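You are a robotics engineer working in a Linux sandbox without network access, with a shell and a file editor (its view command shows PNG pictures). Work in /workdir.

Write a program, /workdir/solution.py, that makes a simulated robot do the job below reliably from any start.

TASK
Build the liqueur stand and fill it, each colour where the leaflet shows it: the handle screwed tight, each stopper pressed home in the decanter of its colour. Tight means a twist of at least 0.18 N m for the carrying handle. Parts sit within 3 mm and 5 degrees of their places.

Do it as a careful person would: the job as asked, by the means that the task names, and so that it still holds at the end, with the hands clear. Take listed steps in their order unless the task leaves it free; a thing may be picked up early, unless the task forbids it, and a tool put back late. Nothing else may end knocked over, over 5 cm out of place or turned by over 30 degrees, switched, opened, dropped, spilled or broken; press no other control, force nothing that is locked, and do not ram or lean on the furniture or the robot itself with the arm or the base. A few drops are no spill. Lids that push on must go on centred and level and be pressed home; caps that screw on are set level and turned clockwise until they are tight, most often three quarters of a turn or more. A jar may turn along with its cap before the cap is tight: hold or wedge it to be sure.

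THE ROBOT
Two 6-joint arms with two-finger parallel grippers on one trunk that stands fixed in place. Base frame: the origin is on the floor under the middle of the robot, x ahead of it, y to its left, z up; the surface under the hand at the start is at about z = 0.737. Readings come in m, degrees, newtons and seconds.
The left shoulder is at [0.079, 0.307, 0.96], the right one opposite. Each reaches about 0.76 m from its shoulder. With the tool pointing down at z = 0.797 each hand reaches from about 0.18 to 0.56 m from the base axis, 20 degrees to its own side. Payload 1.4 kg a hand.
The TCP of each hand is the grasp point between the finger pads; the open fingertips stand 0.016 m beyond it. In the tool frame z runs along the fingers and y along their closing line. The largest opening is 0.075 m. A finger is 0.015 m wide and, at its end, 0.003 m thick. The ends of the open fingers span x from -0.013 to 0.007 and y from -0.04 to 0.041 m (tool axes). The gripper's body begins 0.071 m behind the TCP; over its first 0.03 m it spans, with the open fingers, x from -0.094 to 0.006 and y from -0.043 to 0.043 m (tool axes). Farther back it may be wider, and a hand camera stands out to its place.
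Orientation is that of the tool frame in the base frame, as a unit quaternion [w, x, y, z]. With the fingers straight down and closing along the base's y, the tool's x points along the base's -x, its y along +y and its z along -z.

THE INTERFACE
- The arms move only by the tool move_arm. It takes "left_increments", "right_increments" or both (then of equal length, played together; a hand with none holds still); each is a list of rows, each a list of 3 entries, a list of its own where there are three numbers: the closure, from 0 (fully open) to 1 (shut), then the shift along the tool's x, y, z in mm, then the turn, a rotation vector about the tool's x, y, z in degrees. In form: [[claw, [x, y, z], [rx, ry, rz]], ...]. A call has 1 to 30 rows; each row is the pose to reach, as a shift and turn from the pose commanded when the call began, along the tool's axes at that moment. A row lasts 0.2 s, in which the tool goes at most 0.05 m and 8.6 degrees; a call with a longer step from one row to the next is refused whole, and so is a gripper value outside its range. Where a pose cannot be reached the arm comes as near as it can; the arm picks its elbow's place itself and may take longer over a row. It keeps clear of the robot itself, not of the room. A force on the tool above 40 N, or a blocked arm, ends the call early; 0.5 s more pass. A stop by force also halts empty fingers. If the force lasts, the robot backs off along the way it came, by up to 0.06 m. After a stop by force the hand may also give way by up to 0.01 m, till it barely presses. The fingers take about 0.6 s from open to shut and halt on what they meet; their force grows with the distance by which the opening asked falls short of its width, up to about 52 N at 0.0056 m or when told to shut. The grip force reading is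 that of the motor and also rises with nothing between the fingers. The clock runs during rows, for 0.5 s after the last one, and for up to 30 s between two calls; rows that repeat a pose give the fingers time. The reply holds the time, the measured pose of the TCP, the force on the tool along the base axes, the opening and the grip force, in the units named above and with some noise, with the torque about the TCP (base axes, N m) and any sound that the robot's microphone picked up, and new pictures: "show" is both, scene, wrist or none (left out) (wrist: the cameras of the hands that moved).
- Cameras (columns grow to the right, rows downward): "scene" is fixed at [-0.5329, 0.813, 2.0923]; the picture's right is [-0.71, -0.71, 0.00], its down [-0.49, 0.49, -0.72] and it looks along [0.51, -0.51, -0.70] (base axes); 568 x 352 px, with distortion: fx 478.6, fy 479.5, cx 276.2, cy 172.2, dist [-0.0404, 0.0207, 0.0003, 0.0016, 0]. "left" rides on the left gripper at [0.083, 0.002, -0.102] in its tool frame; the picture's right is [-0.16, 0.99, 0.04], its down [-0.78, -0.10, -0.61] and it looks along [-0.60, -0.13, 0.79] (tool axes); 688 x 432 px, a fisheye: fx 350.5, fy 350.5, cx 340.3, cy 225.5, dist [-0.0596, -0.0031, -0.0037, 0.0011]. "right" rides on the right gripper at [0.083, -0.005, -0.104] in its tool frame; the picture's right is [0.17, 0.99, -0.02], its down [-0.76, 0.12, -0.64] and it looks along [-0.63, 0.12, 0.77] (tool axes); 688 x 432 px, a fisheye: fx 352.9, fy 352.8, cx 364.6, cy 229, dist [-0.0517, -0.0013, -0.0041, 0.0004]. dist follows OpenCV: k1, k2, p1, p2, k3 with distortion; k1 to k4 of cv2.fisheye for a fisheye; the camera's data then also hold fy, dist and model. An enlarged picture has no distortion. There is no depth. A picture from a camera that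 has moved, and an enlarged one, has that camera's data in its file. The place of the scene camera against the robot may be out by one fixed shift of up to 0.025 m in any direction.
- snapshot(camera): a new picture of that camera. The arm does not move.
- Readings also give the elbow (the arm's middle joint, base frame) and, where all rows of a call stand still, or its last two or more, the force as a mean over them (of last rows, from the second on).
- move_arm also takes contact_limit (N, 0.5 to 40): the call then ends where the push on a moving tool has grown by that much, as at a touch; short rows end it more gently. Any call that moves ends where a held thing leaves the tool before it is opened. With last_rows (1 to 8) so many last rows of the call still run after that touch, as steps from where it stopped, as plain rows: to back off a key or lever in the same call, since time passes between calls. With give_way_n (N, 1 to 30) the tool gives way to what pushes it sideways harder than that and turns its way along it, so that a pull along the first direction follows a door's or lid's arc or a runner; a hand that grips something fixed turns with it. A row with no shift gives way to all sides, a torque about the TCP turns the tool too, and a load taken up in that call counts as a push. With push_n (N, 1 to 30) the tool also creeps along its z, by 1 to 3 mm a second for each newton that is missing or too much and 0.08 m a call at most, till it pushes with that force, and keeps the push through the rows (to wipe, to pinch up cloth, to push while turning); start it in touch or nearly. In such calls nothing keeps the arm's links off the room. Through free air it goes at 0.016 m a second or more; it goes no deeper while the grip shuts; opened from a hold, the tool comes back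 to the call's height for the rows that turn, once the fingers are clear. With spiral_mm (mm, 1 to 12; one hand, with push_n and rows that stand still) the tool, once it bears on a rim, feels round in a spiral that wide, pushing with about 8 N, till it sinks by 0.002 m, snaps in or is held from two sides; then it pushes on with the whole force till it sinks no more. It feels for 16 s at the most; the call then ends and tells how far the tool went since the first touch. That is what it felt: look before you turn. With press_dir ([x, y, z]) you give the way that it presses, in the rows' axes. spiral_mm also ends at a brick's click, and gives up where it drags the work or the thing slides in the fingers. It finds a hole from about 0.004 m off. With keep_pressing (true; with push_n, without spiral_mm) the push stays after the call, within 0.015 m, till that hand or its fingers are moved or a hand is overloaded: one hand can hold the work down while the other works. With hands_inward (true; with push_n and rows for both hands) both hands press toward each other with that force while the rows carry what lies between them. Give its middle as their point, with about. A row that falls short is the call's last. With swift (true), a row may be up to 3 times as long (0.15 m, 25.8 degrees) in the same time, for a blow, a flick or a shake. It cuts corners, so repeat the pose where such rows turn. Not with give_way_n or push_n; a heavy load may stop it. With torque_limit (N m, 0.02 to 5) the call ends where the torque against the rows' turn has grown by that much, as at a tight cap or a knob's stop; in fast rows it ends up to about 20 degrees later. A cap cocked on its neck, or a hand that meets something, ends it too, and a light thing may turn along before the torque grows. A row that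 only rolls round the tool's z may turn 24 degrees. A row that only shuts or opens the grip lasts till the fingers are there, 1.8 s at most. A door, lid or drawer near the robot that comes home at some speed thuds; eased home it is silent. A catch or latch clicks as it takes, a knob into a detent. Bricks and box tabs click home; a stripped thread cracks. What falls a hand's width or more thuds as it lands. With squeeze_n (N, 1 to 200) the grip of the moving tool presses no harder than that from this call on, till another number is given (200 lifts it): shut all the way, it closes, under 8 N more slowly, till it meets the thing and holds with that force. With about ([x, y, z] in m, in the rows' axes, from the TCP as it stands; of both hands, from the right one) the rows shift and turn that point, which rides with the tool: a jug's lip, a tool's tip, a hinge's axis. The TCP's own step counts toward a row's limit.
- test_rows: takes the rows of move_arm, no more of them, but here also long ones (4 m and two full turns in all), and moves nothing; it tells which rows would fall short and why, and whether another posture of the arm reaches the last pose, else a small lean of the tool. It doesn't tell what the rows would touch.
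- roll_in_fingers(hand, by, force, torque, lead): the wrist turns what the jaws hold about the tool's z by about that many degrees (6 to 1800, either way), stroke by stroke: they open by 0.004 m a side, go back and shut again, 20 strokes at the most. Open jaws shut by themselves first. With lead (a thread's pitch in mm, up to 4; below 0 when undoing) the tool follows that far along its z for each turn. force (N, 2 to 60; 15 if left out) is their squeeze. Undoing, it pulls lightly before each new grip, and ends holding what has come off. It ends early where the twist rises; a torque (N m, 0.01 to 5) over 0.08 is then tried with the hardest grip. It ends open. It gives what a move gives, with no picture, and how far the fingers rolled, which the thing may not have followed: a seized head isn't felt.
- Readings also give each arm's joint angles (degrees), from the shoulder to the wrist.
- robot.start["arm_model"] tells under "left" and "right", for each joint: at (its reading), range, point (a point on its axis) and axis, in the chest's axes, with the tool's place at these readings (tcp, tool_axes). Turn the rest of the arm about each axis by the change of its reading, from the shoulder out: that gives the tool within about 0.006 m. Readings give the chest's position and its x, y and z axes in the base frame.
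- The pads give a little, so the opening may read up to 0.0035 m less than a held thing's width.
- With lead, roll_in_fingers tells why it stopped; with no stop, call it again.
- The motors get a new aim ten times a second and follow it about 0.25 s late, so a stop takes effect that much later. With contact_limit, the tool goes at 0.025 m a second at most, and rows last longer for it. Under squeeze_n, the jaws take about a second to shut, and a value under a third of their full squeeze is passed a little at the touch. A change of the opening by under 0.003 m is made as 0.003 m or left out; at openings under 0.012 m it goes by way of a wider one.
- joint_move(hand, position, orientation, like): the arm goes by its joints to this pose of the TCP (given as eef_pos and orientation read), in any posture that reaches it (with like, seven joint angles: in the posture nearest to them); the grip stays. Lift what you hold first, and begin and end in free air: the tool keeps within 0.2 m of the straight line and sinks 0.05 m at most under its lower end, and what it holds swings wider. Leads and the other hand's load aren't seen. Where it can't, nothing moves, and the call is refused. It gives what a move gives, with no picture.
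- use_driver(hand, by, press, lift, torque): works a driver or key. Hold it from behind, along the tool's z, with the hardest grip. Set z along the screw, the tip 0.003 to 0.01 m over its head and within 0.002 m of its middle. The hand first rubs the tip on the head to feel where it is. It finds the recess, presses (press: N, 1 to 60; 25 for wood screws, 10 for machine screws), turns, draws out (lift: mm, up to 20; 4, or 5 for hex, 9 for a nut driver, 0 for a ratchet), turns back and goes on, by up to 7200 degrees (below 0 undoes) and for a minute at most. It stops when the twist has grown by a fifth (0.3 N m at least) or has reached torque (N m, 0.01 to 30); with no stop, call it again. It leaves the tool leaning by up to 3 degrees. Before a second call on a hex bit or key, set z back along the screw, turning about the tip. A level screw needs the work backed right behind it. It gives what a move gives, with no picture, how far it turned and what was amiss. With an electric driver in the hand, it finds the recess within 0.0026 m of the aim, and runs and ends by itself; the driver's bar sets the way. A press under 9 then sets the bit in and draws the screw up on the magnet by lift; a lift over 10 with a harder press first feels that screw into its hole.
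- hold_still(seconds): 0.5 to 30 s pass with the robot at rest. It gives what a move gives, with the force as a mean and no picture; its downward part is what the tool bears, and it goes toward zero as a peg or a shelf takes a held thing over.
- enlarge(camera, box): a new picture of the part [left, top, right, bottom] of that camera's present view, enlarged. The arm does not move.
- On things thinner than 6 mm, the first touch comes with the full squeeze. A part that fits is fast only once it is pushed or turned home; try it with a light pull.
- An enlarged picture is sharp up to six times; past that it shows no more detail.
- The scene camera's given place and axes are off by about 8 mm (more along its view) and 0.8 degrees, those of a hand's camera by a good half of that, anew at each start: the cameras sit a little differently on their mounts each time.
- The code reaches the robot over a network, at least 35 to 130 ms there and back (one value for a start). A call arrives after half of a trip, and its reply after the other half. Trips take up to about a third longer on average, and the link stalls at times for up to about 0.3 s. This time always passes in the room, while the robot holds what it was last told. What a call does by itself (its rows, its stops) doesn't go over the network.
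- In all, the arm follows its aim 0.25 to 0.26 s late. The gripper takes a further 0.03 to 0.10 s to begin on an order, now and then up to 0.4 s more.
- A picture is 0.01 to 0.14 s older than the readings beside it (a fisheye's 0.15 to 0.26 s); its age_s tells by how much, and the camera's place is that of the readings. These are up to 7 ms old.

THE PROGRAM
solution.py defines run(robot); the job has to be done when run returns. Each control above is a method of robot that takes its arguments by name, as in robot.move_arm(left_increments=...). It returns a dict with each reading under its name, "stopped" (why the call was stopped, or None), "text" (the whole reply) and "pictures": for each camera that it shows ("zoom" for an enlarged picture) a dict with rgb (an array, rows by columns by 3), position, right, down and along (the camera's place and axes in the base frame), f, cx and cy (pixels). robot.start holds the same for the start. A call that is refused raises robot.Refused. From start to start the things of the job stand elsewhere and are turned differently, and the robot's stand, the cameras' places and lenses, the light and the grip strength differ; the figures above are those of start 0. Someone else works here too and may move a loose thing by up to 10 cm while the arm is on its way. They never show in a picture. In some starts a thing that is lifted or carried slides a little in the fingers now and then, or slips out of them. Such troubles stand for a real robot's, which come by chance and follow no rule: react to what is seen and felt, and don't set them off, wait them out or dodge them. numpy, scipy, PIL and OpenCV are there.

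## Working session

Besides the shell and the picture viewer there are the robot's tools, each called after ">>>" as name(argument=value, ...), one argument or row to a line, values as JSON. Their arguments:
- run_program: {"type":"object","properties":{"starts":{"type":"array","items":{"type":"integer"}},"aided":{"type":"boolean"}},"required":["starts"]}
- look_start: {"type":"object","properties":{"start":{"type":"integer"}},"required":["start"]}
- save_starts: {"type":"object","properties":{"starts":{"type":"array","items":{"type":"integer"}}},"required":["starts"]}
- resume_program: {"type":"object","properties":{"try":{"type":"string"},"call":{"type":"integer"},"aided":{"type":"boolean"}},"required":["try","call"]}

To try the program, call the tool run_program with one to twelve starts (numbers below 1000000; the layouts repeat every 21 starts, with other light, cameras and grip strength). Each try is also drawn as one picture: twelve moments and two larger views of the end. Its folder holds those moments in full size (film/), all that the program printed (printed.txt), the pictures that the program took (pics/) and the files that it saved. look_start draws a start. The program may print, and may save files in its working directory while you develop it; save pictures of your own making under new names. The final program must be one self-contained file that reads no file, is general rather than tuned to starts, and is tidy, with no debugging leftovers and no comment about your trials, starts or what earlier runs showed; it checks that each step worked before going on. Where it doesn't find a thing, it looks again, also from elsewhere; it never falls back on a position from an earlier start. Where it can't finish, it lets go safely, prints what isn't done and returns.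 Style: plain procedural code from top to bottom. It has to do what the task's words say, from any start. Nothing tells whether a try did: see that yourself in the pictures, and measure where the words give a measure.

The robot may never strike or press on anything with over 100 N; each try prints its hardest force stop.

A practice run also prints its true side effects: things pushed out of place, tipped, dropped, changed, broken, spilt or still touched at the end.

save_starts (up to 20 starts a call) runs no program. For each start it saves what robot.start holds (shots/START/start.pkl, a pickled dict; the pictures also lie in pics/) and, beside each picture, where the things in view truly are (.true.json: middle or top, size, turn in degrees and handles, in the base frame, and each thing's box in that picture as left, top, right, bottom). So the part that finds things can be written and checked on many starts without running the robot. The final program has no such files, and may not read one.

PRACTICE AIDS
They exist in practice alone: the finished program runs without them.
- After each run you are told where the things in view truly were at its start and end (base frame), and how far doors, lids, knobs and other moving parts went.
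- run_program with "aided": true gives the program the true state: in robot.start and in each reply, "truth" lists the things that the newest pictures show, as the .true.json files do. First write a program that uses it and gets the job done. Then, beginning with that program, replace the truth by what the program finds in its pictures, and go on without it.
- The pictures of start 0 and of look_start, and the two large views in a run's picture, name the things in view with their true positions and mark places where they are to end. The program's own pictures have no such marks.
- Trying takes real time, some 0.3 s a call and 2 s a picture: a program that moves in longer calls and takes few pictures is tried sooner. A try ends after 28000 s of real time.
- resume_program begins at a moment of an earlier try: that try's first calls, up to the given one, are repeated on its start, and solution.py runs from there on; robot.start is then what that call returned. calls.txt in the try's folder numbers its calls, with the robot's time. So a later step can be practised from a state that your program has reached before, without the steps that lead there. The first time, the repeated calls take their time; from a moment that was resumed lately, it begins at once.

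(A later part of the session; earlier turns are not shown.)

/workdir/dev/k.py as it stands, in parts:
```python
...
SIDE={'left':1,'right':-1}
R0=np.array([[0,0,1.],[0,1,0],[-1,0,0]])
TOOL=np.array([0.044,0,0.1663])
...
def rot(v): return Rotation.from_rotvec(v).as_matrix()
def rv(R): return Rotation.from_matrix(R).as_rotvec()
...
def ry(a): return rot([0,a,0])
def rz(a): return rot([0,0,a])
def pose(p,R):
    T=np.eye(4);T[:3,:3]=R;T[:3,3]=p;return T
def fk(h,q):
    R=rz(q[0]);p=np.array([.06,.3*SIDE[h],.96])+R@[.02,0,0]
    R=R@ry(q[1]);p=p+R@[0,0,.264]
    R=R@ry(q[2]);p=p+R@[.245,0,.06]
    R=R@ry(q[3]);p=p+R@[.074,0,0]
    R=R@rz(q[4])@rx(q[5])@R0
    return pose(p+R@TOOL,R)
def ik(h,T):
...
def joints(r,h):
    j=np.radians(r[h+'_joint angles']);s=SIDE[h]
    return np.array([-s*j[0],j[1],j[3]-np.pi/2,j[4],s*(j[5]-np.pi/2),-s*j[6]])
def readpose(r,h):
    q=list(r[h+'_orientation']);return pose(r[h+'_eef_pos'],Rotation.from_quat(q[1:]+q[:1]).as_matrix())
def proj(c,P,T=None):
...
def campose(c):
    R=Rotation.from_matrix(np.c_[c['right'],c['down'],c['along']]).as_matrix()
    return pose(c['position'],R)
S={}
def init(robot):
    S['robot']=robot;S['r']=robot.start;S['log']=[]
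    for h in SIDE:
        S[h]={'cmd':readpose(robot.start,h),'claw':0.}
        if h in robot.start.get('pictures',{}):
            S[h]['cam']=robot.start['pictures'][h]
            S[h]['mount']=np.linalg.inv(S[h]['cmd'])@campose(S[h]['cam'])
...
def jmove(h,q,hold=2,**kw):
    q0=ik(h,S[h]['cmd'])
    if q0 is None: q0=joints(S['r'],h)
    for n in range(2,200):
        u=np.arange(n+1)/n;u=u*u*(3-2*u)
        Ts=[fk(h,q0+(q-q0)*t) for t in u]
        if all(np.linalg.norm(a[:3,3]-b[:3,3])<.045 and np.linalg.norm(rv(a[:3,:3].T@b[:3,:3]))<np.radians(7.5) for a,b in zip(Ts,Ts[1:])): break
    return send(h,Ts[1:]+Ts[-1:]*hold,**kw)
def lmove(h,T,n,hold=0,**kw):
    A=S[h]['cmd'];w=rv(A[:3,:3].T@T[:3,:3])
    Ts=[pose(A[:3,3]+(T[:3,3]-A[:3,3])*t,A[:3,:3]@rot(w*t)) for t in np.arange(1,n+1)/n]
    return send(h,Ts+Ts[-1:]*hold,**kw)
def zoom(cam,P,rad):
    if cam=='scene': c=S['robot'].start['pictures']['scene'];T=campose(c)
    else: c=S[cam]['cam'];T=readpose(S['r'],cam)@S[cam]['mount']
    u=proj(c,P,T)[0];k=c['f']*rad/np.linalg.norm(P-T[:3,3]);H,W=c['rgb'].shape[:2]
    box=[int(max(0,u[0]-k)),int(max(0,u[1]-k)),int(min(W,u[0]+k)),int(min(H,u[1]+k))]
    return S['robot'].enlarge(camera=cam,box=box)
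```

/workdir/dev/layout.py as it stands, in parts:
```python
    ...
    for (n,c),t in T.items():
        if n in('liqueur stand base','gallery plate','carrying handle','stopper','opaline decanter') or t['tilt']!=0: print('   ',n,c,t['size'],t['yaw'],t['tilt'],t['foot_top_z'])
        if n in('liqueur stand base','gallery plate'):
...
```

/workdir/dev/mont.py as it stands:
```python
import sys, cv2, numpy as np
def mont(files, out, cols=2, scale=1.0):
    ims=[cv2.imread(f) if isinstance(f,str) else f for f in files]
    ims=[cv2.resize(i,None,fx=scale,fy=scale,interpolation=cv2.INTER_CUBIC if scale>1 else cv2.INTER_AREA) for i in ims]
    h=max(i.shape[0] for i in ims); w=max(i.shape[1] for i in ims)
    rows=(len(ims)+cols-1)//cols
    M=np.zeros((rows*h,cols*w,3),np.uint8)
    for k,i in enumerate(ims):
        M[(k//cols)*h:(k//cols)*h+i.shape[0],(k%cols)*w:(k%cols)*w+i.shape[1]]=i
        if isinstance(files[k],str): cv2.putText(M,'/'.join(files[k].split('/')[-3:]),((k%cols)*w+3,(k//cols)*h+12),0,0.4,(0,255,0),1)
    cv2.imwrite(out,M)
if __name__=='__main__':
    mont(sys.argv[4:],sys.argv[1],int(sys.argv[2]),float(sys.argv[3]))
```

```bash
cd /workdir; ls runs/004_start0; head -25 runs/004_start0/printed.txt | cut -c1-230; tail -3 runs/004_start0/printed.txt | sed "s/'truth'.*//" | cut -c1-1500; python3 dev/mont.py v/a.png 4 0.7 $(ls runs/004_start5/pics/*zoom*.png | head -14)
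```

```text
calls.txt
data.pkl
film
film.png
pics
printed.txt
solution.py
scene 0.6648826599121094
left 12.7 [-34.   6. -12.  67.  -2.  50.] [ 0.08  0.15 -0.37  0.15 -0.02 -0.06] [0.5 0.1 0.9] [-2.2, 1.3, -3.3] [-0.02, 0.01, 0.02] 2.81 1.22 0.66
left 16.4 [-51.   8.   3.  69.  11.  91.] [-0.06 -0.07  0.07 -0.08 -0.12 -0.18] [-0.9 -0.5 -0.2] [1.5, -2.8, 1.0] [-0.04, 0.01, 0.01] 1.64 0.94 0.62
left 18.7 [-54.  28.  -6.  36.  16.  80.] [-0.08  0.05  0.1   0.15  0.1   0.08] [-0.6  0.6 -1.2] [-2.2, 3.3, -0.9] [-0.02, 0.05, 0.0] 1.04 0.87 0.62
left 20.6 [-58.  36. -25.  66.  20.  60.] [-0.02 -0.54  0.97 -0.76  0.    0.44] [-0.4  0.5 -0.6] [-1.4, 3.8, -1.8] [-0.03, -0.01, 0.01] 0.85 0.82 0.72
left 22.9 [-52.  38. -36.  75.  13.  36.] [ 0.03  0.28 -0.36  0.2   0.03  0.17] [ 0.5 -0.3 -0. ] [-2.5, 3.2, -2.3] [0.03, 0.0, -0.03] 1.1 0.84 0.76
left 25.6 [-48.  33. -44.  85.  27.   9.] [-0.09  0.16  0.13 -0.09 -0.24  0.47] [ 0.  -1.1 -1.8] [0.5, -0.8, -2.4] [-0.03, 0.02, -0.04] 1.26 0.99 0.71
left 28.6 [-45.  44. -54.  85.  -9. -12.] [-0.15  0.9  -2.12  1.22  0.22  0.33] [ 0.1 -0.5  1.5] [-3.6, 3.9, -2.6] [0.01, -0.04, -0.03] 1.33 0.85 0.73
left 30.1 [-43.  51. -51.  74. -12.   1.] [-0.16 -0.3   0.63  0.04  0.35 -0.1 ] [-1.4  1.1 -0.1] [-0.1, 0.0, 1.5] [0.04, 0.01, 0.0] 0.71 0.71 0.63
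left 32.2 [-55.  55. -56.  78.  15. -16.] [-0.18  0.68 -1.46  0.81 -0.02  0.09] [-0.8 -1.5  0.7] [-3.1, 5.0, -1.0] [-0.04, 0.0, -0.02] 0.97 0.89 0.64
left 37.5 [-59.  22. -44.  82.  19.  85.] [-0.04  0.38 -0.53  0.17 -0.09 -0.23] [ 0.1 -1.4 -0.5] [2.5, -2.4, 2.7] [-0.01, -0.05, 0.0] 2.45 0.84 0.63
left 40.4 [-76.  64. -53.  71.  53.  71.] [-0.11 -0.63  1.43 -0.62 -0.16 -0.27] [-1.6  1.  -1.7] [0.6, -0.5, 0.8] [0.02, 0.02, -0.02] 1.39 0.69 0.71
left 44.9 [-51.  16.  -1.  51.  14.  30.] [-0.12  0.24 -0.06  0.25  0.12  0.21] [-0.9  0.  -1.1] [1.9, -3.8, 1.0] [0.06, 0.0, 0.0] 2.09 0.85 0.67
left 47.2 [-44.  11.   9.  42.  -8.  13.] [-0.37  0.38 -0.64  0.68  0.44  0.09] [-0.4 -0.5  0.1] [3.1, -3.6, 1.1] [0.05, -0.01, 0.0] 1.09 0.74 0.63
left 49.0 [-38.   8.  20.  27.  -2.  26.] [-0.18  0.26  0.04  0.07 -0.03 -0.29] [-1.4 -1.3 -1.7] [2.5, -2.9, 0.6] [0.01, 0.04, 0.04] 0.8 0.8 0.77
left 51.6 [-60.  20.  17.  21.  38.  32.] [-0.25 -0.18  0.17  0.18 -0.19 -0.1 ] [-1.9 -0.5 -0.1] [-0.3, 1.8, 0.8] [0.01, 0.03, 0.03] 1.25 0.83 0.64
left 55.2 [-20.   5.  15.  57. -29.  69.] [-0.13  0.34 -0.33  0.24  0.44 -0.22] [ 0.7  0.5 -0.6] [0.6, -0.2, -0.4] [-0.03, -0.03, 0.03] 1.72 0.89 0.62
left 56.9 [ -4. -10.  26.  65. -34.  90.] [-0.06 -0.23  0.38 -0.44  0.38 -0.54] [ 0.1  0.7 -1.3] [2.4, -0.3, 1.4] [0.04, -0.04, 0.06] 0.81 0.83 0.6
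left 59.8 [-21.  -8.   8.  75. -12. 112.] [-0.01 -0.07 -0.03  0.19  0.   -0.09] [-0.5  0.2  0.3] [-2.0, 0.1, -1.6] [-0.04, -0.01, 0.03] 1.41 0.91 0.61
left 62.5 [-41. -28.  55.   8.  -1.  87.] [-0.11  0.24 -0.36  0.58  0.19  0.22] [-0.3 -0.1 -0.4] [2.1, -1.3, 1.4] [0.0, 0.03, -0.05] 1.29 0.86 0.64
left 64.6 [ -6. -54.  62.  32. -33.  91.] [-0.02  0.19 -0.12 -0.01  0.17 -0.04] [0.4 0.4 0.4] [0.6, -1.3, 0.4] [-0.03, 0.0, 0.01] 1.02 0.81 0.67
left 71.1 [-23.   1.  36.  12. -21. -47.] [-0.16 -0.28  0.11  0.27  0.23  0.13] [-1.7  0.1  0.2] [1.8, 0.8, 1.2] [0.03, 0.05, -0.03] 3.25 0.87 0.61
left 72.7 [-21.   7.  29.  16. -29. -51.] [-0.18  0.    0.02 -0.09  0.23  0.15] [-0.2 -0.5 -0.5] [-2.8, -0.1, -0.5] [0.0, -0.08, -0.01] 0.71 0.67 0.63
left 75.3 [ -7.  -4.  18.  34. -36. -81.] [-0.1   0.13 -0.27  0.35  0.22  0.59] [-0.4 -0.3 -0.8] [1.6, 0.0, -0.4] [0.01, -0.07, -0.03] 1.24 0.71 0.64
left 77.8 [ 13.  -2.  14.  47. -49. -96.] [-0.2  -0.08 -0.1   0.19  0.53  0.26] [-0.  -0.4 -0.5] [-2.1, -1.5, -1.9] [0.05, -0.03, 0.06] 1.25 0.86 0.65
{'stopped': None, 'text': 'taken', 'taken': '', 
{'stopped': None, 'text': '1.32 times; it has an f, cx and cy of its own', '1.32 times; it has an f, cx and cy of its own': '', 
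{'stopped': None, 'text': "clock: 222.9\nleft_eef_pos: [0.2637, 0.5021, 1.0914]\nleft_orientation: [0.239, -0.371, 0.892, 0.1]\nleft_wrist_force: [1.8, 1.1, 2.2]\nleft_mean force: [1.54, 1.15, 1.8]\nleft_torque: [-0.01, 0.03, -0.03]\nleft_gripper_width: 0.0749\nleft_gripper_force: 0.1\nleft_joint angles: [-44.7, -10.1, 0.0, 90.1, 69.9, 90.3, 0.4]\nleft_elbow: [0.0411, 0.281, 1.22]\nright_eef_pos: [0.3739, -0.1419, 0.9732]\nright_orientation: [-0.415, 0.67, -0.581, 0.203]\nright_wrist_force: [2.1, 1.2, 1.5]\nright_mean force: [2.58, 1.26, 0.66]\nright_torque: [0.0, 0.05, -0.01]\nright_gripper_width: 0.0749\nright_gripper_force: 0.2\nright_joint angles: [39.5, -18.9, 0.0, 143.1, 2.0, 103.5, -65.4]\nright_elbow: [0.0089, -0.342, 1.2101]\nright joints allow a turn about the tool's z of: [190.0, -50.0]\nchest position: [-0.0, 0.0, 0.9599]\nchest axes: [[1.0, 0.0, 0.0], [0.0, 1.0, 0.0], [0.0, 0.0, 1.0]]", 'clock': 222.9, 'left_eef_pos': [0.2637, 0.5021, 1.0914], 'left_orientation': [0.239, -0.371, 0.892, 0.1], 'left_wrist_force': [1.8, 1.1, 2.2], 'left_mean force': [1.54, 1.15, 1.8], 'left_torque': [-0.01, 0.03, -0.03], 'left_gripper_width': 0.0749, 'left_gripper_force': 0.1, 'left_joint angles': [-44.7, -10.1, 0.0, 90.1, 69.9, 90.3, 0.4], 'left_elbow': [0.0411, 0.281, 1.22], 'right_eef_pos': [0.3739, -0.1419, 0.9732], 'right_orientation': [-0.415, 0.67, -0.581, 0.203], 'right_wrist_force': [2.1, 1.2, 1.5], 'right_mean force': [2.58, 1.26, 0.66], 'right_torque': [0.0, 0.05, -0.01],
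```

View /workdir/v/a.png

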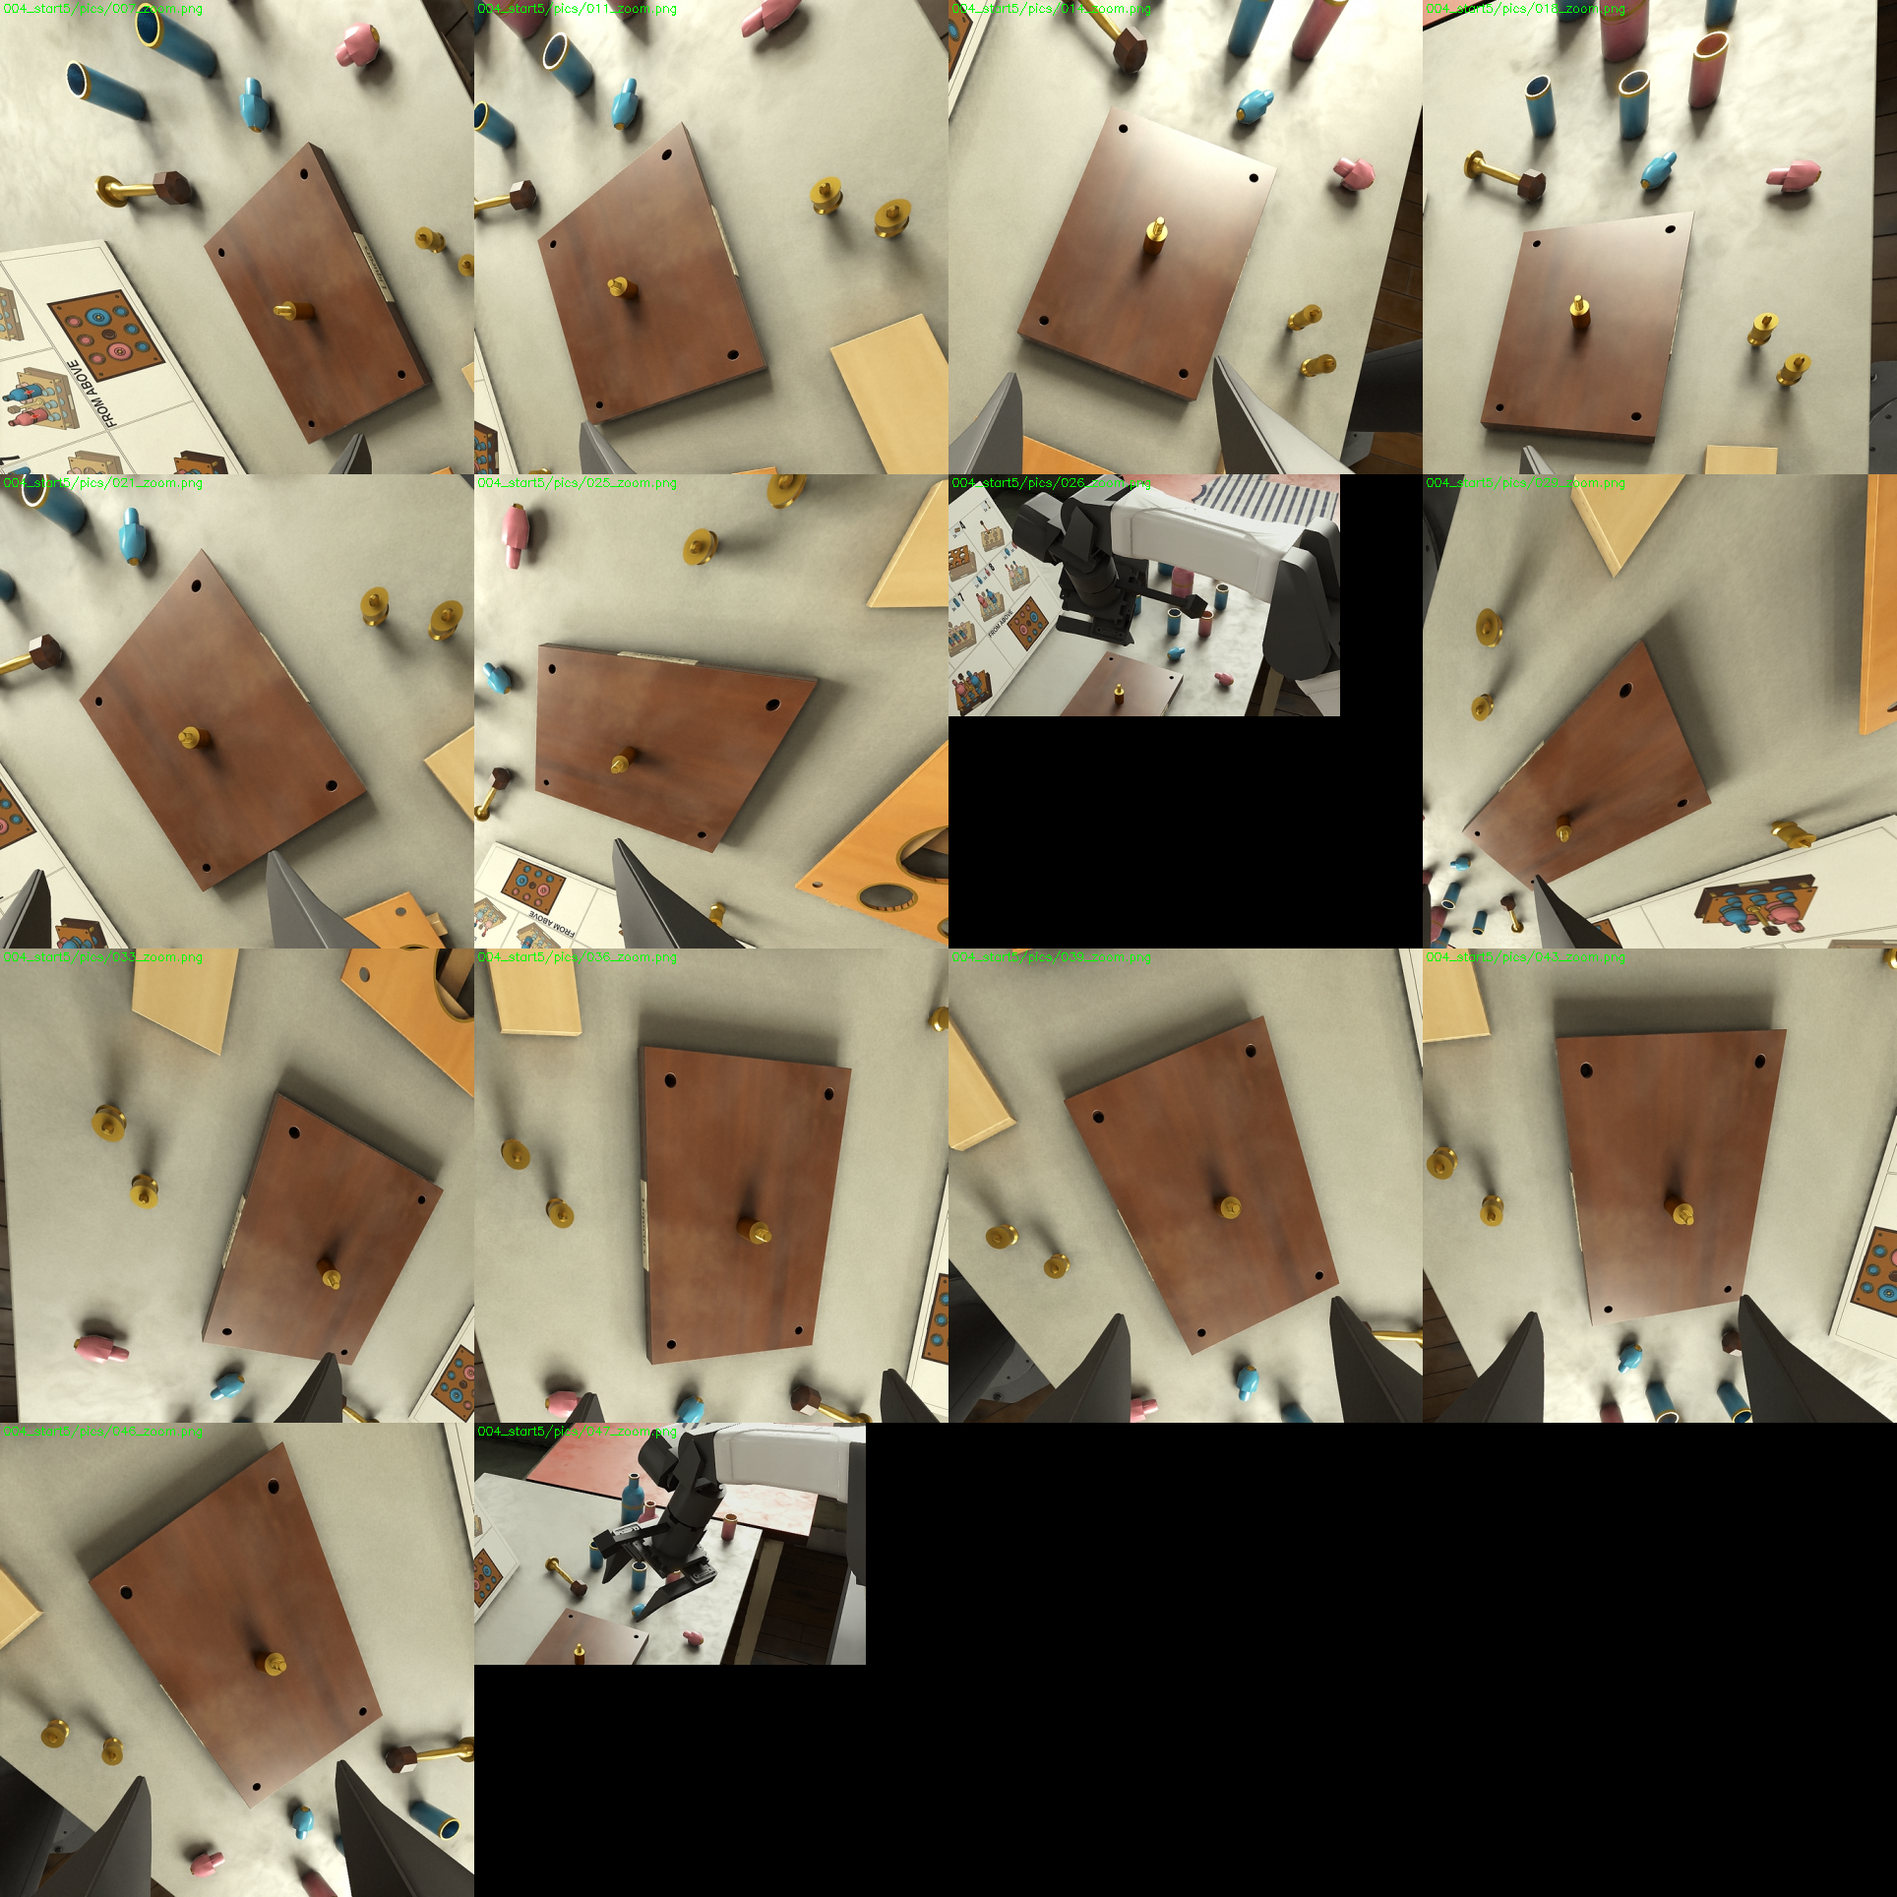

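```bash
cd /workdir; cat > dev/a1.py <<'E'
from k import *
import sys, itertools
from scipy.optimize import least_squares
from scipy import ndimage as ni
def rays(c,U,T):
    d=np.c_[(U[:,0]-c['cx'])/c['f'],(U[:,1]-c['cy'])/c['f'],np.ones(len(U))]@T[:3,:3].T
    return d/np.linalg.norm(d,axis=1)[:,None]
def onplane(c,U,T,z):
    d=rays(c,U,T);return T[:3,3]+d*((z-T[2,3])/d[:,2])[:,None]
def rectify(c,T,B,half,res):
    g=np.arange(-half,half,res);X,Y=np.meshgrid(g,g)
    P=np.c_[X.ravel(),Y.ravel(),0*X.ravel()]@B[:3,:3].T+B[:3,3]
    U=proj(c,P,T).astype(np.float32).reshape(len(g),len(g),2)
    return cv2.remap(c['rgb'],U[...,0],U[...,1],cv2.INTER_LINEAR),U
def edges(c,T,P,D,k):
    U=proj(c,P,T);t=proj(c,P+D*1e-4,T)-U;t/=np.linalg.norm(t,axis=1)[:,None];n=np.c_[t[:,1],-t[:,0]]
    s=np.arange(-k-1,k+1.01,.5)
    G=U[:,None]+n[:,None]*s[None,:,None]
    im=cv2.GaussianBlur(c['rgb'].astype(np.float32),(0,0),.7)
    V=sum(cv2.remap(im,(G[...,0]+o*t[:,:1]).astype(np.float32),(G[...,1]+o*t[:,1:]).astype(np.float32),cv2.INTER_CUBIC,borderMode=cv2.BORDER_REPLICATE) for o in(-.7,.7))/2
    g=np.linalg.norm(V[:,2:]-V[:,:-2],axis=2);s=s[1:-1]
    j=(g*np.exp(-.5*(s/k)**2))[:,1:-1].argmax(1)+1;i=np.arange(len(U))
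    a,b,d=g[i,j-1],g[i,j],g[i,j+1]
    off=s[j]+.25*(a-d)/np.minimum(a-2*b+d,-1e-6)
    ok=(b>=a)&(b>=d)&(b>6)&(U>3).all(1)&(U<684).all(1)
    return U+n*off[:,None],n,ok
def model(dim):
    a,b,hx,hy,hr=dim[:5];P=[];D=[]
    t=np.linspace(-.97,.97,30)
    for s in(1,-1):
        P+=[np.c_[t*a,0*t+s*b,0*t],np.c_[0*t+s*a,t*b,0*t]];D+=[np.tile([1,0,0],(30,1)),np.tile([0,1,0],(30,1))]
    w=np.arange(20)*np.pi/10
    for i in(1,-1):
        for j in(1,-1):
            P.append(np.c_[i*hx+hr*np.cos(w),j*hy+hr*np.sin(w),0*w]);D.append(np.c_[-np.sin(w),np.cos(w),0*w])
    return np.vstack(P),np.vstack(D)
if __name__=='__main__':
  for run in sys.argv[1:]:
    st,data=pickle.load(open(run+'/data.pkl','rb'))
    base=[t for t in st['truth'] if 'base' in t['name']][0];sc=base['size'][0]/.244
    B=pose([*base['centre'][:2],base['foot_top_z'][0]+.018*sc],rz(np.radians(base['yaw'])))
    dim=np.array([.122,.0865,.105,.07,.004])*sc
    out=[]
    for n,d in enumerate(data):
        c=d['z'];T=campose(c)
        im,U=rectify(c,T,B,.2,.001);g=np.log(im.astype(np.float32).mean(2)+8)
        k=cv2.getStructuringElement(cv2.MORPH_ELLIPSE,(15,15)).copy();k[2:13,2:13]-=cv2.getStructuringElement(cv2.MORPH_ELLIPSE,(11,11))
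        g1=cv2.GaussianBlur(g,(0,0),1.5);resp=cv2.erode(g,k)-g1
        pk=np.argwhere((resp==cv2.dilate(resp,np.ones((15,15))))&(resp>.5))
        C=(pk[:,::-1]-200)*.001;H=np.array([[i*dim[2],j*dim[3]] for i in(1,-1) for j in(1,-1)])
        if len(C)<4: print(n,'few');continue
        best=min(((np.minimum(np.linalg.norm(H[:,None]+(cc-hh)-C[None],axis=2).min(1),.03).sum(),tuple(np.linalg.norm(H[:,None]+(cc-hh)-C[None],axis=2).argmin(1))) for cc in C for hh in H))
        if best[0]>.07 or len(set(best[1]))<4: print(n,'bad');continue
        uv=np.array([U[tuple(pk[i])] for i in best[1]])
        Tb=np.linalg.inv(B)@T
        mk=lambda x:pose(x[3:6],rot(x[:3]))@Tb
        r=least_squares(lambda x:np.r_[(proj(c,np.c_[H,np.zeros(4)],mk(x))-uv).ravel(),x[:3]*5],np.zeros(6));Tb=mk(r.x)
        if abs(r.fun).max()>5: print(n,'bad2');continue
        out.append(dict(d,Tb=Tb,n=n))
    for k in(8,5,3,2,2):
        P,D=model(dim)
        for o in out: o['m']=edges(o['z'],o['Tb'],P,D,k)
        for it in range(3):
            A=np.zeros((5,5));bb=np.zeros(5)
            for o in out:
                M,N,ok=o['m']
                f=lambda x:((proj(o['z'],model(dim+x[6:])[0],pose(x[3:6],rot(x[:3]))@o['Tb'])-M)*N).sum(1)[ok]
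                r0=f(np.zeros(11));J=np.array([(f(e*1e-6)-r0)/1e-6 for e in np.eye(11)]).T
                w=1/(1+(r0/(k*.2))**2);Hh=J.T@(J*w[:,None]);g=J.T@(w*r0);Ki=np.linalg.inv(Hh[:6,:6])
                A+=Hh[6:,6:]-Hh[6:,:6]@Ki@Hh[:6,6:];bb+=g[6:]-Hh[6:,:6]@Ki@g[:6];o['t']=(Ki,Hh,g);o['res']=np.median(abs(r0))
            A[0,0]*=1e9;dd=-np.linalg.solve(A,bb);dim=dim+dd
            for o in out:
                Ki,Hh,g=o['t'];x=-Ki@(g[:6]+Hh[:6,6:]@dd);o['Tb']=pose(x[3:6],rot(x[:3]))@o['Tb']
    print(run,len(out),dim/sc*1000,np.round([o['res'] for o in out],2))
    pickle.dump((st,B,out),open(run+'/fit.pkl','wb'))
E
python3 dev/a1.py runs/004_start{0,5,13}
```

```text
21 bad2
35 bad2
64 bad
65 bad
71 few
runs/004_start0 67 [122.      86.8814 103.2393  68.0735   4.0624] [0.12 0.21 0.17 0.19 0.15 0.14 0.18 0.16 0.12 0.28 0.11 0.12 0.2  0.14 0.12 0.11 0.14 0.16 0.13 0.11 0.11 0.13 0.15 0.13 0.12 0.19 0.2  0.18 0.14 0.13 0.1  0.22 0.17 0.12 0.1  0.11 0.13 0.21 0.33
 0.15 0.14 0.14 0.13 0.13 0.19 0.12 0.13 0.12 0.12 0.12 0.16 0.16 0.16 0.18 0.17 0.12 0.14 0.13 0.13 0.12 0.14 0.12 0.11 0.16 0.11 0.16 0.16]
16 bad
17 few
19 few
20 few
29 bad
30 bad
36 bad
37 bad
39 few
40 few
41 few
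48 few
49 few
50 few
51 few
52 bad
53 few
54 few
55 few
56 few
57 few
59 few
60 few
62 bad
65 few
67 few
68 bad
70 few
runs/004_start5 44 [122.      87.0909 103.3621  68.2148   4.245 ] [0.07 0.1  0.12 0.13 0.18 0.13 0.12 0.09 0.13 0.18 0.17 0.19 0.11 0.06 0.09 0.06 0.08 0.12 0.13 0.15 0.11 0.09 0.11 0.18 0.13 0.2  0.1  0.14 0.1  0.1  0.16 0.14 0.13 0.14 0.14 0.14 0.11 0.12 0.13
 0.14 0.13 0.18 0.15 0.13]
3 bad
4 bad
5 bad
8 few
11 bad
14 bad
16 bad
18 bad2
27 bad
28 few
34 few
35 bad
42 bad
46 bad
runs/004_start13 58 [122.      86.7212 103.0797  67.9614   4.1592] [0.12 0.11 0.11 0.13 0.12 0.15 0.13 0.11 0.11 0.09 0.13 0.13 0.11 0.09 0.14 0.13 0.25 0.1  0.13 0.13 0.13 0.14 0.18 0.16 0.12 0.11 0.18 0.2  0.17 0.15 0.17 0.15 0.17 0.14 0.16 0.13 0.13 0.13 0.13
 0.14 0.16 0.14 0.16 0.16 0.2  0.12 0.12 0.13 0.19 0.16 0.17 0.12 0.21 0.14 0.17 0.19 0.16 0.15]
```

```bash
cd /workdir; cat > dev/a2.py <<'E'
from k import *
import sys
from scipy.optimize import least_squares
def frames(h,q):
    O=[];A=[]
    p=np.array([.06,.3*SIDE[h],.96]);R=np.eye(3);O.append(p);A.append(R[:,2])
    R=rz(q[0]);p=p+R@[.02,0,0];O.append(p);A.append(R[:,1])
    R=R@ry(q[1]);p=p+R@[0,0,.264];O.append(p);A.append(R[:,1])
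    R=R@ry(q[2]);p=p+R@[.245,0,.06];O.append(p);A.append(R[:,1])
    R=R@ry(q[3]);p=p+R@[.074,0,0];O.append(p);A.append(R[:,2])
    R=R@rz(q[4]);O.append(p);A.append(R[:,0])
    return np.array(O),np.array(A)
def grav(h,q):
    O,A=frames(h,q)
    M=[(1,1.4,(O[1]+O[2])/2),(2,1.0,(O[2]+O[3])/2),(3,.45,(O[3]+O[4])/2),(4,.4,O[4]+.02*A[5]),(5,.6,O[4]+.08*A[5])]
    return np.array([sum(np.cross(c-O[j],[0,0,-9.81*m])@A[j] for i,m,c in M if i>=j) for j in range(6)])
def X(x): return pose(x[3:6],rot(x[:3]))
if __name__=='__main__':
 for run in sys.argv[1:]:
  st,B,out=pickle.load(open(run+'/fit.pkl','rb'))
  _,data=pickle.load(open(run+'/data.pkl','rb'))
  for h in SIDE:
    V=[o for o in out if o['h']==h]
    for o in V:
        o['T']=readpose(o['r'],h);o['qr']=joints(o['r'],h);o['M']=np.linalg.inv(fk(h,o['qr']))@campose(o['z']);o['g']=grav(h,o['qr'])
        o['dir']=np.sign(o['q']-data[o['n']-1]['q'])
    print(run,h,len(V),'fk check',np.abs([fk(h,o['qr'])[:3,3]-o['T'][:3,3] for o in V]).max(0))
    for name,use in [('mount',[1,1,0,0,0]),('+off',[1,1,1,0,0]),('+grav',[1,1,1,1,0]),('+dir',[1,1,1,1,1])]:
        sig=np.r_[[.01,.01,.02,.003,.003,.003],[.05]*3+[.01]*3,[.05]*6,[.01]*6,[.01]*6]*np.repeat(use,6)
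        def err(x):
            x=x*sig;E=[]
            for o in V:
                T=fk(h,o['qr']+x[12:18]+x[18:24]*o['g']+x[24:30]*o['dir'])@X(x[6:12])@o['M']
                D=np.linalg.inv(B@X(x[:6]))@T@np.linalg.inv(o['Tb'])
                E.append(np.r_[rv(D[:3,:3]),D[:3,3]])
            return np.array(E)
        r=least_squares(lambda x:np.r_[(err(x)/[.003,.003,.002,.0007,.0007,.0007]).ravel(),x],np.zeros(30))
        E=err(r.x);x=r.x*sig
        print('  ',name,np.degrees(E[:,:3].std(0)).round(2),(E[:,3:].std(0)*1000).round(2))
        if name in('+grav','+dir'): print('      base',np.degrees(x[:3]).round(2),(x[3:6]*1000).round(1),'tool',np.degrees(x[6:9]).round(2),(x[9:12]*1000).round(1),'off',np.degrees(x[12:18]).round(2),'g',np.degrees(x[18:24]).round(2),'dir',np.degrees(x[24:]).round(2))
E
python3 dev/a2.py runs/004_start{0,5,13}
```

```text
runs/004_start0 left 34 fk check [0.0005 0.0005 0.0005]
   mount [0.51 0.39 0.32] [2.96 3.11 5.25]
   +off [0.21 0.13 0.14] [1.03 0.8  0.87]
   +grav [0.18 0.09 0.11] [0.8  0.67 0.81]
      base [-1.06 -0.01 -0.1 ] [-1.2 -1.4 -1.6] tool [0.57 0.17 0.72] [-1.5 -6.1  7.7] off [ 0.84  0.02  0.29 -0.53 -1.52  0.33] g [0.   0.05 0.05 0.34 0.86 0.  ] dir [0. 0. 0. 0. 0. 0.]
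   +dir [0.17 0.09 0.08] [0.7  0.65 0.77]
      base [-1.08 -0.03 -0.1 ] [-1.2 -1.4 -1.3] tool [0.57 0.16 0.72] [-1.5 -6.1  7.5] off [ 0.85  0.11  0.27 -0.46 -1.54  0.33] g [0.   0.04 0.03 0.32 0.88 0.  ] dir [-0.06 -0.01 -0.03 -0.02 -0.01 -0.04]
runs/004_start0 right 33 fk check [0.0005 0.0007 0.0008]
   mount [0.8  1.38 0.49] [5.2  5.54 6.49]
   +off [0.23 0.14 0.16] [1.13 0.91 0.52]
   +grav [0.16 0.13 0.14] [1.02 0.81 0.41]
      base [-0.46 -0.06 -1.07] [  6.3 -11.8   1.8] tool [-0.08 -0.07 -1.43] [ 1.1 -0.8  2.5] off [-0.33  0.58 -0.1   3.4  -1.33 -1.48] g [-0.    0.02 -0.04  0.63  0.67  0.  ] dir [0. 0. 0. 0. 0. 0.]
   +dir [0.16 0.13 0.09] [0.7  0.51 0.37]
      base [-0.48 -0.03 -1.1 ] [  6.1 -11.6   2.5] tool [-0.07 -0.07 -1.4 ] [ 1.  -1.   2.6] off [-0.31  0.59 -0.51  3.6  -1.3  -1.46] g [-0.    0.02 -0.01  0.58  0.67  0.  ] dir [-0.12 -0.02  0.03 -0.   -0.01 -0.04]
runs/004_start5 left 30 fk check [0.0006 0.0005 0.0005]
   mount [0.69 1.65 0.51] [6.75 7.42 6.42]
   +off [0.14 0.15 0.13] [1.11 1.   0.59]
   +grav [0.1  0.11 0.13] [1.06 0.88 0.45]
      base [-0.63 -0.03  1.19] [ -4.6 -15.2   1.4] tool [-0.22 -0.    0.38] [-5.7 -0.9  9.5] off [ 1.42  0.05  0.2   3.58 -1.74  0.32] g [0.   0.04 0.04 0.41 0.72 0.  ] dir [0. 0. 0. 0. 0. 0.]
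   +dir [0.09 0.1  0.06] [0.67 0.78 0.43]
      base [-0.57  0.01  1.12] [ -4.3 -14.3   0.9] tool [-0.24  0.03  0.41] [-5.3 -0.9 10.1] off [ 1.37  0.25  0.33  3.54 -1.71  0.35] g [-0.    0.04 -0.03  0.5   0.76  0.  ] dir [-0.12 -0.03 -0.01 -0.02  0.   -0.01]
runs/004_start5 right 14 fk check [0.0004 0.0005 0.0008]
   mount [1.19 1.46 0.66] [5.73 3.75 8.15]
   +off [0.13 0.14 0.09] [0.67 0.77 0.48]
   +grav [0.1  0.09 0.08] [0.53 0.63 0.34]
      base [-0.51 -0.23 -0.72] [ 7.5 -9.3  1.3] tool [ 0.07  0.27 -0.26] [0.9 1.3 0.9] off [-0.46  0.49 -0.71  4.4  -1.22 -0.18] g [0.   0.02 0.04 0.46 0.42 0.  ] dir [0. 0. 0. 0. 0. 0.]
   +dir [0.1  0.07 0.06] [0.44 0.46 0.32]
      base [-0.43 -0.34 -0.62] [ 7.5 -9.3  1.6] tool [ 0.09  0.27 -0.33] [1.  1.5 0.8] off [-0.41  0.47 -0.66  4.5  -1.28 -0.23] g [-0.    0.02  0.02  0.4   0.41 -0.  ] dir [-0.06 -0.03 -0.03 -0.04  0.   -0.05]
runs/004_start13 left 24 fk check [0.0004 0.0004 0.0006]
   mount [0.79 1.15 0.43] [6.01 8.31 4.93]
   +off [0.18 0.1  0.11] [0.68 0.95 0.57]
   +grav [0.09 0.07 0.1 ] [0.67 0.89 0.38]
      base [-0.62  0.2   0.92] [-6.1 -7.5  3. ] tool [-0.15  0.26  0.59] [-1.9 -1.   5.1] off [ 1.54  0.61 -0.4   3.93 -1.02  0.53] g [-0.    0.01 -0.    0.52  0.6   0.  ] dir [0. 0. 0. 0. 0. 0.]
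   +dir [0.09 0.07 0.08] [0.49 0.53 0.38]
      base [-0.62  0.2   0.92] [-6.  -7.4  3.1] tool [-0.11  0.27  0.59] [-1.9 -0.9  5. ] off [ 1.51  0.66 -0.59  3.95 -1.03  0.53] g [-0.    0.01  0.02  0.51  0.65  0.  ] dir [-0.09 -0.02 -0.04 -0.04 -0.02 -0.  ]
runs/004_start13 right 34 fk check [0.0005 0.0005 0.0005]
   mount [0.33 0.77 0.17] [2.73 3.02 2.44]
   +off [0.21 0.17 0.16] [1.   0.64 0.67]
   +grav [0.19 0.15 0.14] [0.96 0.51 0.41]
      base [-0.9   0.17 -0.6 ] [ 3.3 -7.2 -1.7] tool [ 0.4  -0.62 -1.91] [ 3.7  0.3 -3.2] off [-0.59  0.4   0.76  0.79  0.43 -1.9 ] g [-0.    0.03 -0.06  0.53  0.78  0.  ] dir [0. 0. 0. 0. 0. 0.]
   +dir [0.17 0.15 0.1 ] [0.7  0.39 0.42]
      base [-0.81  0.23 -0.61] [ 3.  -6.7  0.1] tool [ 0.43 -0.62 -1.89] [ 3.8  0.1 -3.6] off [-0.59  0.46  0.47  0.98  0.45 -1.89] g [-0.    0.02 -0.05  0.44  0.59  0.  ] dir [-0.11 -0.03 -0.02 -0.03 -0.01 -0.03]
```

```bash
cd /workdir; cat > dev/a3.py <<'E'
from a2 import *
LINK=np.array([[0,0,0],[.02,0,0],[0,0,.264],[.245,0,.06],[.074,0,0],[0,0,0]]);AX=[2,1,1,1,2,0]
def rots(v): return Rotation.from_rotvec(v).as_matrix()
def chain(h,Q,tw,sh):
    n=len(Q);R=np.tile(np.eye(3),(n,1,1));p=np.tile([.06,.3*SIDE[h],.96],(n,1));Rs=[]
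    for j in range(6):
        p=p+R@(LINK[j]+sh[j]);Rs.append(R);R=R@rots(tw[:,j]);R=R@rots(np.eye(3)[AX[j]]*Q[:,j:j+1])
    R=R@R0;T=np.tile(np.eye(4),(n,1,1));T[:,:3,:3]=R;T[:,:3,3]=p+R@TOOL
    return T,Rs
def moments(h,q):
    O,A=frames(h,q)
    M=[(1,1.4,(O[1]+O[2])/2),(2,1.0,(O[2]+O[3])/2),(3,.45,(O[3]+O[4])/2),(4,.4,O[4]+.02*A[5]),(5,.6,O[4]+.08*A[5])]
    return np.array([sum(np.cross(c-O[j],[0,0,-9.81*m]) for i,m,c in M if i>=j) for j in range(6)])
groups={'obj':[.0,.0,.02,.003,.003,.003],'tool':[.015]*3+[.005]*3,'off':[.02,.02,.02,.05,.03,.03],'g':[.002]*3+[.015]*3,'dir':[.003]*6,'mount':[.01,.01,0,.004,.004,.004],'tw':[.005]*15,'sh':[.001]*15,'bend':[.003,.002,.002,.01,.01,.01],'gain':[.01]*6,'f':[.01],'sg':[.003]*6}
sl={};k=0
for g,v in groups.items(): sl[g]=slice(k,k+len(v));k+=len(v)
sig0=np.concatenate(list(groups.values()))
res={}
for run in sys.argv[1:]:
  st,B,out=pickle.load(open(run+'/fit.pkl','rb'))
  _,data=pickle.load(open(run+'/data.pkl','rb'))
  for h in SIDE:
    V=[o for o in out if o['h']==h]
    Q=np.array([joints(o['r'],h) for o in V]);M=np.array([np.linalg.inv(fk(h,q))@campose(o['z']) for o,q in zip(V,Q)]);G=np.array([grav(h,q) for q in Q])
    D=np.array([np.sign(o['q']-data[o['n']-1]['q']) for o in V]);Ti=np.linalg.inv([o['Tb'] for o in V])
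    Rs=np.array(chain(h,Q,np.zeros((len(Q),6,3)),np.zeros((6,3)))[1]);Mo=np.einsum('jnab,nja->njb',Rs,np.array([moments(h,q) for q in Q]))
    def err(x):
        p={g:x[s] for g,s in sl.items()}
        tw=np.vstack([p['mount'][:3],p['tw'].reshape(5,3)])[None]+Mo*p['bend'][None,:,None];sh=np.vstack([p['mount'][3:],p['sh'].reshape(5,3)])
        T=chain(h,Q+p['off']+p['g']*G+p['dir']*D+p['gain']*(Q-Q.mean(0))+p['sg']*np.tanh(G/.1),tw,sh)[0]@X(p['tool'])@M
        Tj=Ti.copy();Tj[:,2,3]*=1+p['f']
        E=np.linalg.inv(B@X(p['obj']))@T@Tj
        return np.c_[Rotation.from_matrix(E[:,:3,:3]).as_rotvec(),E[:,:3,3]]
    W=np.array([.002,.002,.001,.0004,.0004,.0004])
    b=['obj','tool','off','g','dir']
    for extra in [[],['mount'],['bend'],['mount','bend'],['mount','bend','tw'],['mount','bend','sh'],['mount','bend','gain'],['mount','bend','f'],['mount','bend','sg'],['mount','bend','sg','tw','sh','gain']]:
        use=np.zeros(k,bool)
        for g in b+extra: use[sl[g]]=1
        def ex(y): x=np.zeros(k);x[use]=y*sig0[use];return x
        r=least_squares(lambda y:np.r_[(err(ex(y))/W).ravel(),y],np.zeros(use.sum()),loss='soft_l1',f_scale=2)
        E=err(ex(r.x));x=ex(r.x)
        res.setdefault(tuple(extra),[]).append(np.r_[r.cost+.5*np.linalg.slogdet(r.jac.T@r.jac)[1],np.degrees(np.median(abs(E[:,:3]),0))*1.48,np.median(abs(E[:,3:]),0)*1480])
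        if extra==['mount','bend','sg']: print(run,h,*[f"{g} {np.degrees(x[sl[g]]).round(2)[:3 if g=='mount' else 6]}" for g in['off','mount','g','bend','dir','sg']])
for e,v in res.items(): print(e,np.mean(v,0).round(2))
E
python3 dev/a3.py runs/004_start{0,5,13}
```

```text
runs/004_start0 left off [ 0.51 -0.01  0.14 -0.61 -1.48  0.71] mount [-0.03 -1.11  0.  ] g [ 0.    0.02  0.06  0.28  0.4  -0.  ] bend [ 0.02 -0.01  0.01 -0.05  0.03 -0.02] dir [-0.07 -0.01 -0.01  0.   -0.   -0.03] sg [0.   0.26 0.   0.13 0.18 0.  ]
runs/004_start0 right off [ 0.07  0.26  0.05  3.58 -1.3  -2.33] mount [ 0.01 -0.49 -0.  ] g [ 0.   -0.   -0.01  0.03  0.07 -0.  ] bend [ 0.07 -0.04 -0.07  0.59 -0.41 -0.34] dir [-0.12 -0.01  0.01 -0.   -0.04 -0.04] sg [-0.    0.01  0.    0.14  0.22  0.  ]
runs/004_start5 left off [ 0.87  0.13  0.21  3.54 -1.72  0.59] mount [-0.05 -0.73 -0.  ] g [0.   0.04 0.   0.19 0.3  0.  ] bend [ 0.02 -0.02  0.02  0.05  0.08  0.09] dir [-0.12 -0.02  0.01  0.   -0.01 -0.01] sg [-0.    0.    0.    0.17  0.14  0.  ]
runs/004_start5 right off [-0.26 -0.04 -0.31  4.47 -1.25 -0.43] mount [ 0.13 -0.21 -0.  ] g [-0.   -0.   -0.01  0.51  0.54  0.  ] bend [ 0.01  0.02  0.02 -0.1  -0.33 -0.32] dir [-0.05 -0.02 -0.02 -0.05  0.01 -0.04] sg [-0.   -0.   -0.01  0.08  0.06  0.  ]
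runs/004_start13 left off [ 1.1   0.43 -0.35  3.97 -1.04  0.87] mount [-0.23 -0.73 -0.  ] g [-0.   -0.05 -0.01  0.1   0.59  0.  ] bend [ 0.08  0.    0.01  0.26 -0.18 -0.18] dir [-0.09 -0.03 -0.02 -0.02 -0.02 -0.  ] sg [ 0.    0.01 -0.01  0.17  0.06  0.  ]
runs/004_start13 right off [-0.43  0.23  0.55  0.86  0.43 -3.14] mount [-0.13 -0.88  0.  ] g [ 0.   -0.07 -0.02  0.09  0.42 -0.  ] bend [ 0.15 -0.05 -0.01  0.36 -0.26 -0.22] dir [-0.1  -0.02 -0.01 -0.01 -0.01 -0.02] sg [0.   0.01 0.01 0.13 0.12 0.  ]
() [278.27   0.19   0.17   0.08   0.78   0.57   0.56]
('mount',) [204.76   0.13   0.1    0.07   0.62   0.45   0.43]
('bend',) [263.86   0.16   0.17   0.07   0.76   0.57   0.59]
('mount', 'bend') [204.09   0.12   0.09   0.06   0.59   0.46   0.41]
('mount', 'bend', 'tw') [211.02   0.12   0.1    0.06   0.54   0.49   0.39]
('mount', 'bend', 'sh') [204.08   0.11   0.09   0.07   0.51   0.48   0.38]
('mount', 'bend', 'gain') [210.44   0.11   0.09   0.06   0.57   0.45   0.41]
('mount', 'bend', 'f') [205.46   0.12   0.09   0.06   0.6    0.45   0.4 ]
('mount', 'bend', 'sg') [185.96   0.11   0.08   0.06   0.44   0.37   0.41]
('mount', 'bend', 'sg', 'tw', 'sh', 'gain') [202.85   0.1    0.07   0.06   0.35   0.32   0.33]
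```

```bash
cd /workdir; cat > dev/e2.py <<'E'
def X(x): return pose(x[3:6],rot(x[:3]))
CAL={'left':(np.r_[np.radians([-0.24,0.03,0.41]),-.0053,-.0009,.0101],np.radians([1.37,0.25,0.33,3.54+.4,-1.71,0.35]),np.r_[np.radians([-0.57,0.01,1.12]),-.0043,-.0143,.0009]),
     'right':(np.r_[np.radians([0.09,0.27,-0.33]),.001,.0015,.0008],np.radians([-0.41,0.47,-0.66,4.5+.4,-1.28,-0.23]),np.r_[np.radians([-0.43,-0.34,-0.62]),.0075,-.0093,.0016])}
def run(robot):
    init(robot)
    rng=np.random.default_rng(1)
    base=[t for t in robot.start['truth'] if 'base' in t['name']][0]
    B=pose([*base['centre'][:2],base['foot_top_z'][0]+.017],rz(np.radians(base['yaw'])))
    Wd={h:B@X(CAL[h][2])@np.linalg.inv(B) for h in SIDE}
    park={h:np.radians([45*SIDE[h],-10,0,70,0,0]) for h in SIDE}
    for h in SIDE: jmove(h,park[h])
    data=[]
    sc=robot.start['pictures']['scene']['position']
    h='left'
    for name,v,claw in [('y',[0,1,0],0),('-y',[0,-1,0],0),('x',[1,0,0],0),('-x',[-1,0,0],0),('-x1',[-1,0,0],.7),('z',[0,0,1],0)]:
        best=None
        for i in range(3000):
            p=rng.uniform([.3,.1,1.],[.55,.5,1.15]);d=sc-p;d/=np.linalg.norm(d)
            R=rot(d*rng.uniform(-3.14,3.14))@Rotation.align_vectors([d],[v])[0].as_matrix()
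            T=pose(p,R);q=ik(h,Wd[h]@T)
            if q is None or (T@[.1,0,-.1,1])[2]<.95 or (T@[-.04,0,-.2,1])[2]<.98 or abs(q[0])>.8: continue
            if best is None or np.abs(q).sum()<best[0]: best=(np.abs(q).sum(),q,T)
        if best is None: print('no',name);continue
        S[h]['claw']=claw
        r=jmove(h,best[1]-CAL[h][1],hold=4);T=np.linalg.inv(Wd[h])@fk(h,joints(r,h)+CAL[h][1])
        for c,rad in(([-.02,0,-.11,1],.17),([0,0,-.04,1],.075)):
            try: data.append({'name':name,'T':T,'z':zoom('scene',(T@c)[:3],rad)['pictures']['zoom']})
            except robot.Refused as e: print(e)
        jmove(h,park[h])
    S[h]['claw']=0
    tr=robot.start['truth']
    g=lambda n,i=0:[t for t in tr if n in t['name']][i]
    for h,t,rad,els in [('left',g('pillar',3),.035,[28,45,75]),('left',g('plate'),.14,[85,60]),('left',g('base'),.04,[30,50]),('right',g('stopper'),.03,[88,50,45]),('right',g('glass',2),.04,[30,50,75]),('right',g('decanter',1),.075,[30,50,70]),('right',g('handle'),.075,[80,45,40])]:
        P=np.array(t['centre'])
        for el in els:
            for i in range(20000):
                az=rng.uniform(-3.14,3.14);e=np.radians(el-i*.001);d=np.array([np.cos(az)*np.cos(e),np.sin(az)*np.cos(e),-np.sin(e)])
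                C=P-d*(rng.uniform(.2,.3+i*1e-5)+(.2 if rad>.1 else 0))
                v=np.array([-np.tan(np.radians(rng.uniform(14,20) if rad>.1 else rng.uniform(15,45))),0,1]);v/=np.linalg.norm(v)
                R=rot(d*rng.uniform(-3.14,3.14))@Rotation.align_vectors([d],[v])[0].as_matrix()
                T=pose(C-R@S[h]['mount'][:3,3],R);q=ik(h,Wd[h]@T)
                if not(q is None or T[2,3]<.9 or C[2]<.9 or T[0,3]>.6 or T[0,3]<.25 or C[0]<.2 or q[2]<-1.1): break
            else: print('none',t['name'],el);continue
            r=jmove(h,q-CAL[h][1],hold=3);qr=joints(r,h)
            Tc=np.linalg.inv(Wd[h])@fk(h,qr+CAL[h][1])@X(CAL[h][0])@S[h]['mount']
            Pn=(readpose(r,h)@S[h]['mount']@np.linalg.inv(Tc)@[*P,1])[:3]
            data.append({'name':t['name'],'t':t,'Tc':Tc,'z':zoom(h,Pn,rad)['pictures']['zoom']})
        jmove(h,park[h])
    for h in SIDE:
      jmove(h,np.radians([0,10,-10,70,0,0]))
      for claw in(0,.4,.7,1):
        S[h]['claw']=claw;r=lmove(h,S[h]['cmd'],5)
        data.append({'name':'fing','h':h,'r':r,'z':robot.enlarge(camera=h,box=[210,110,490,390])['pictures']['zoom']})
    pickle.dump((robot.start,data),open('data.pkl','wb'))
E
cat dev/k.py dev/e2.py > solution.py
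```

```text
(no output)
```

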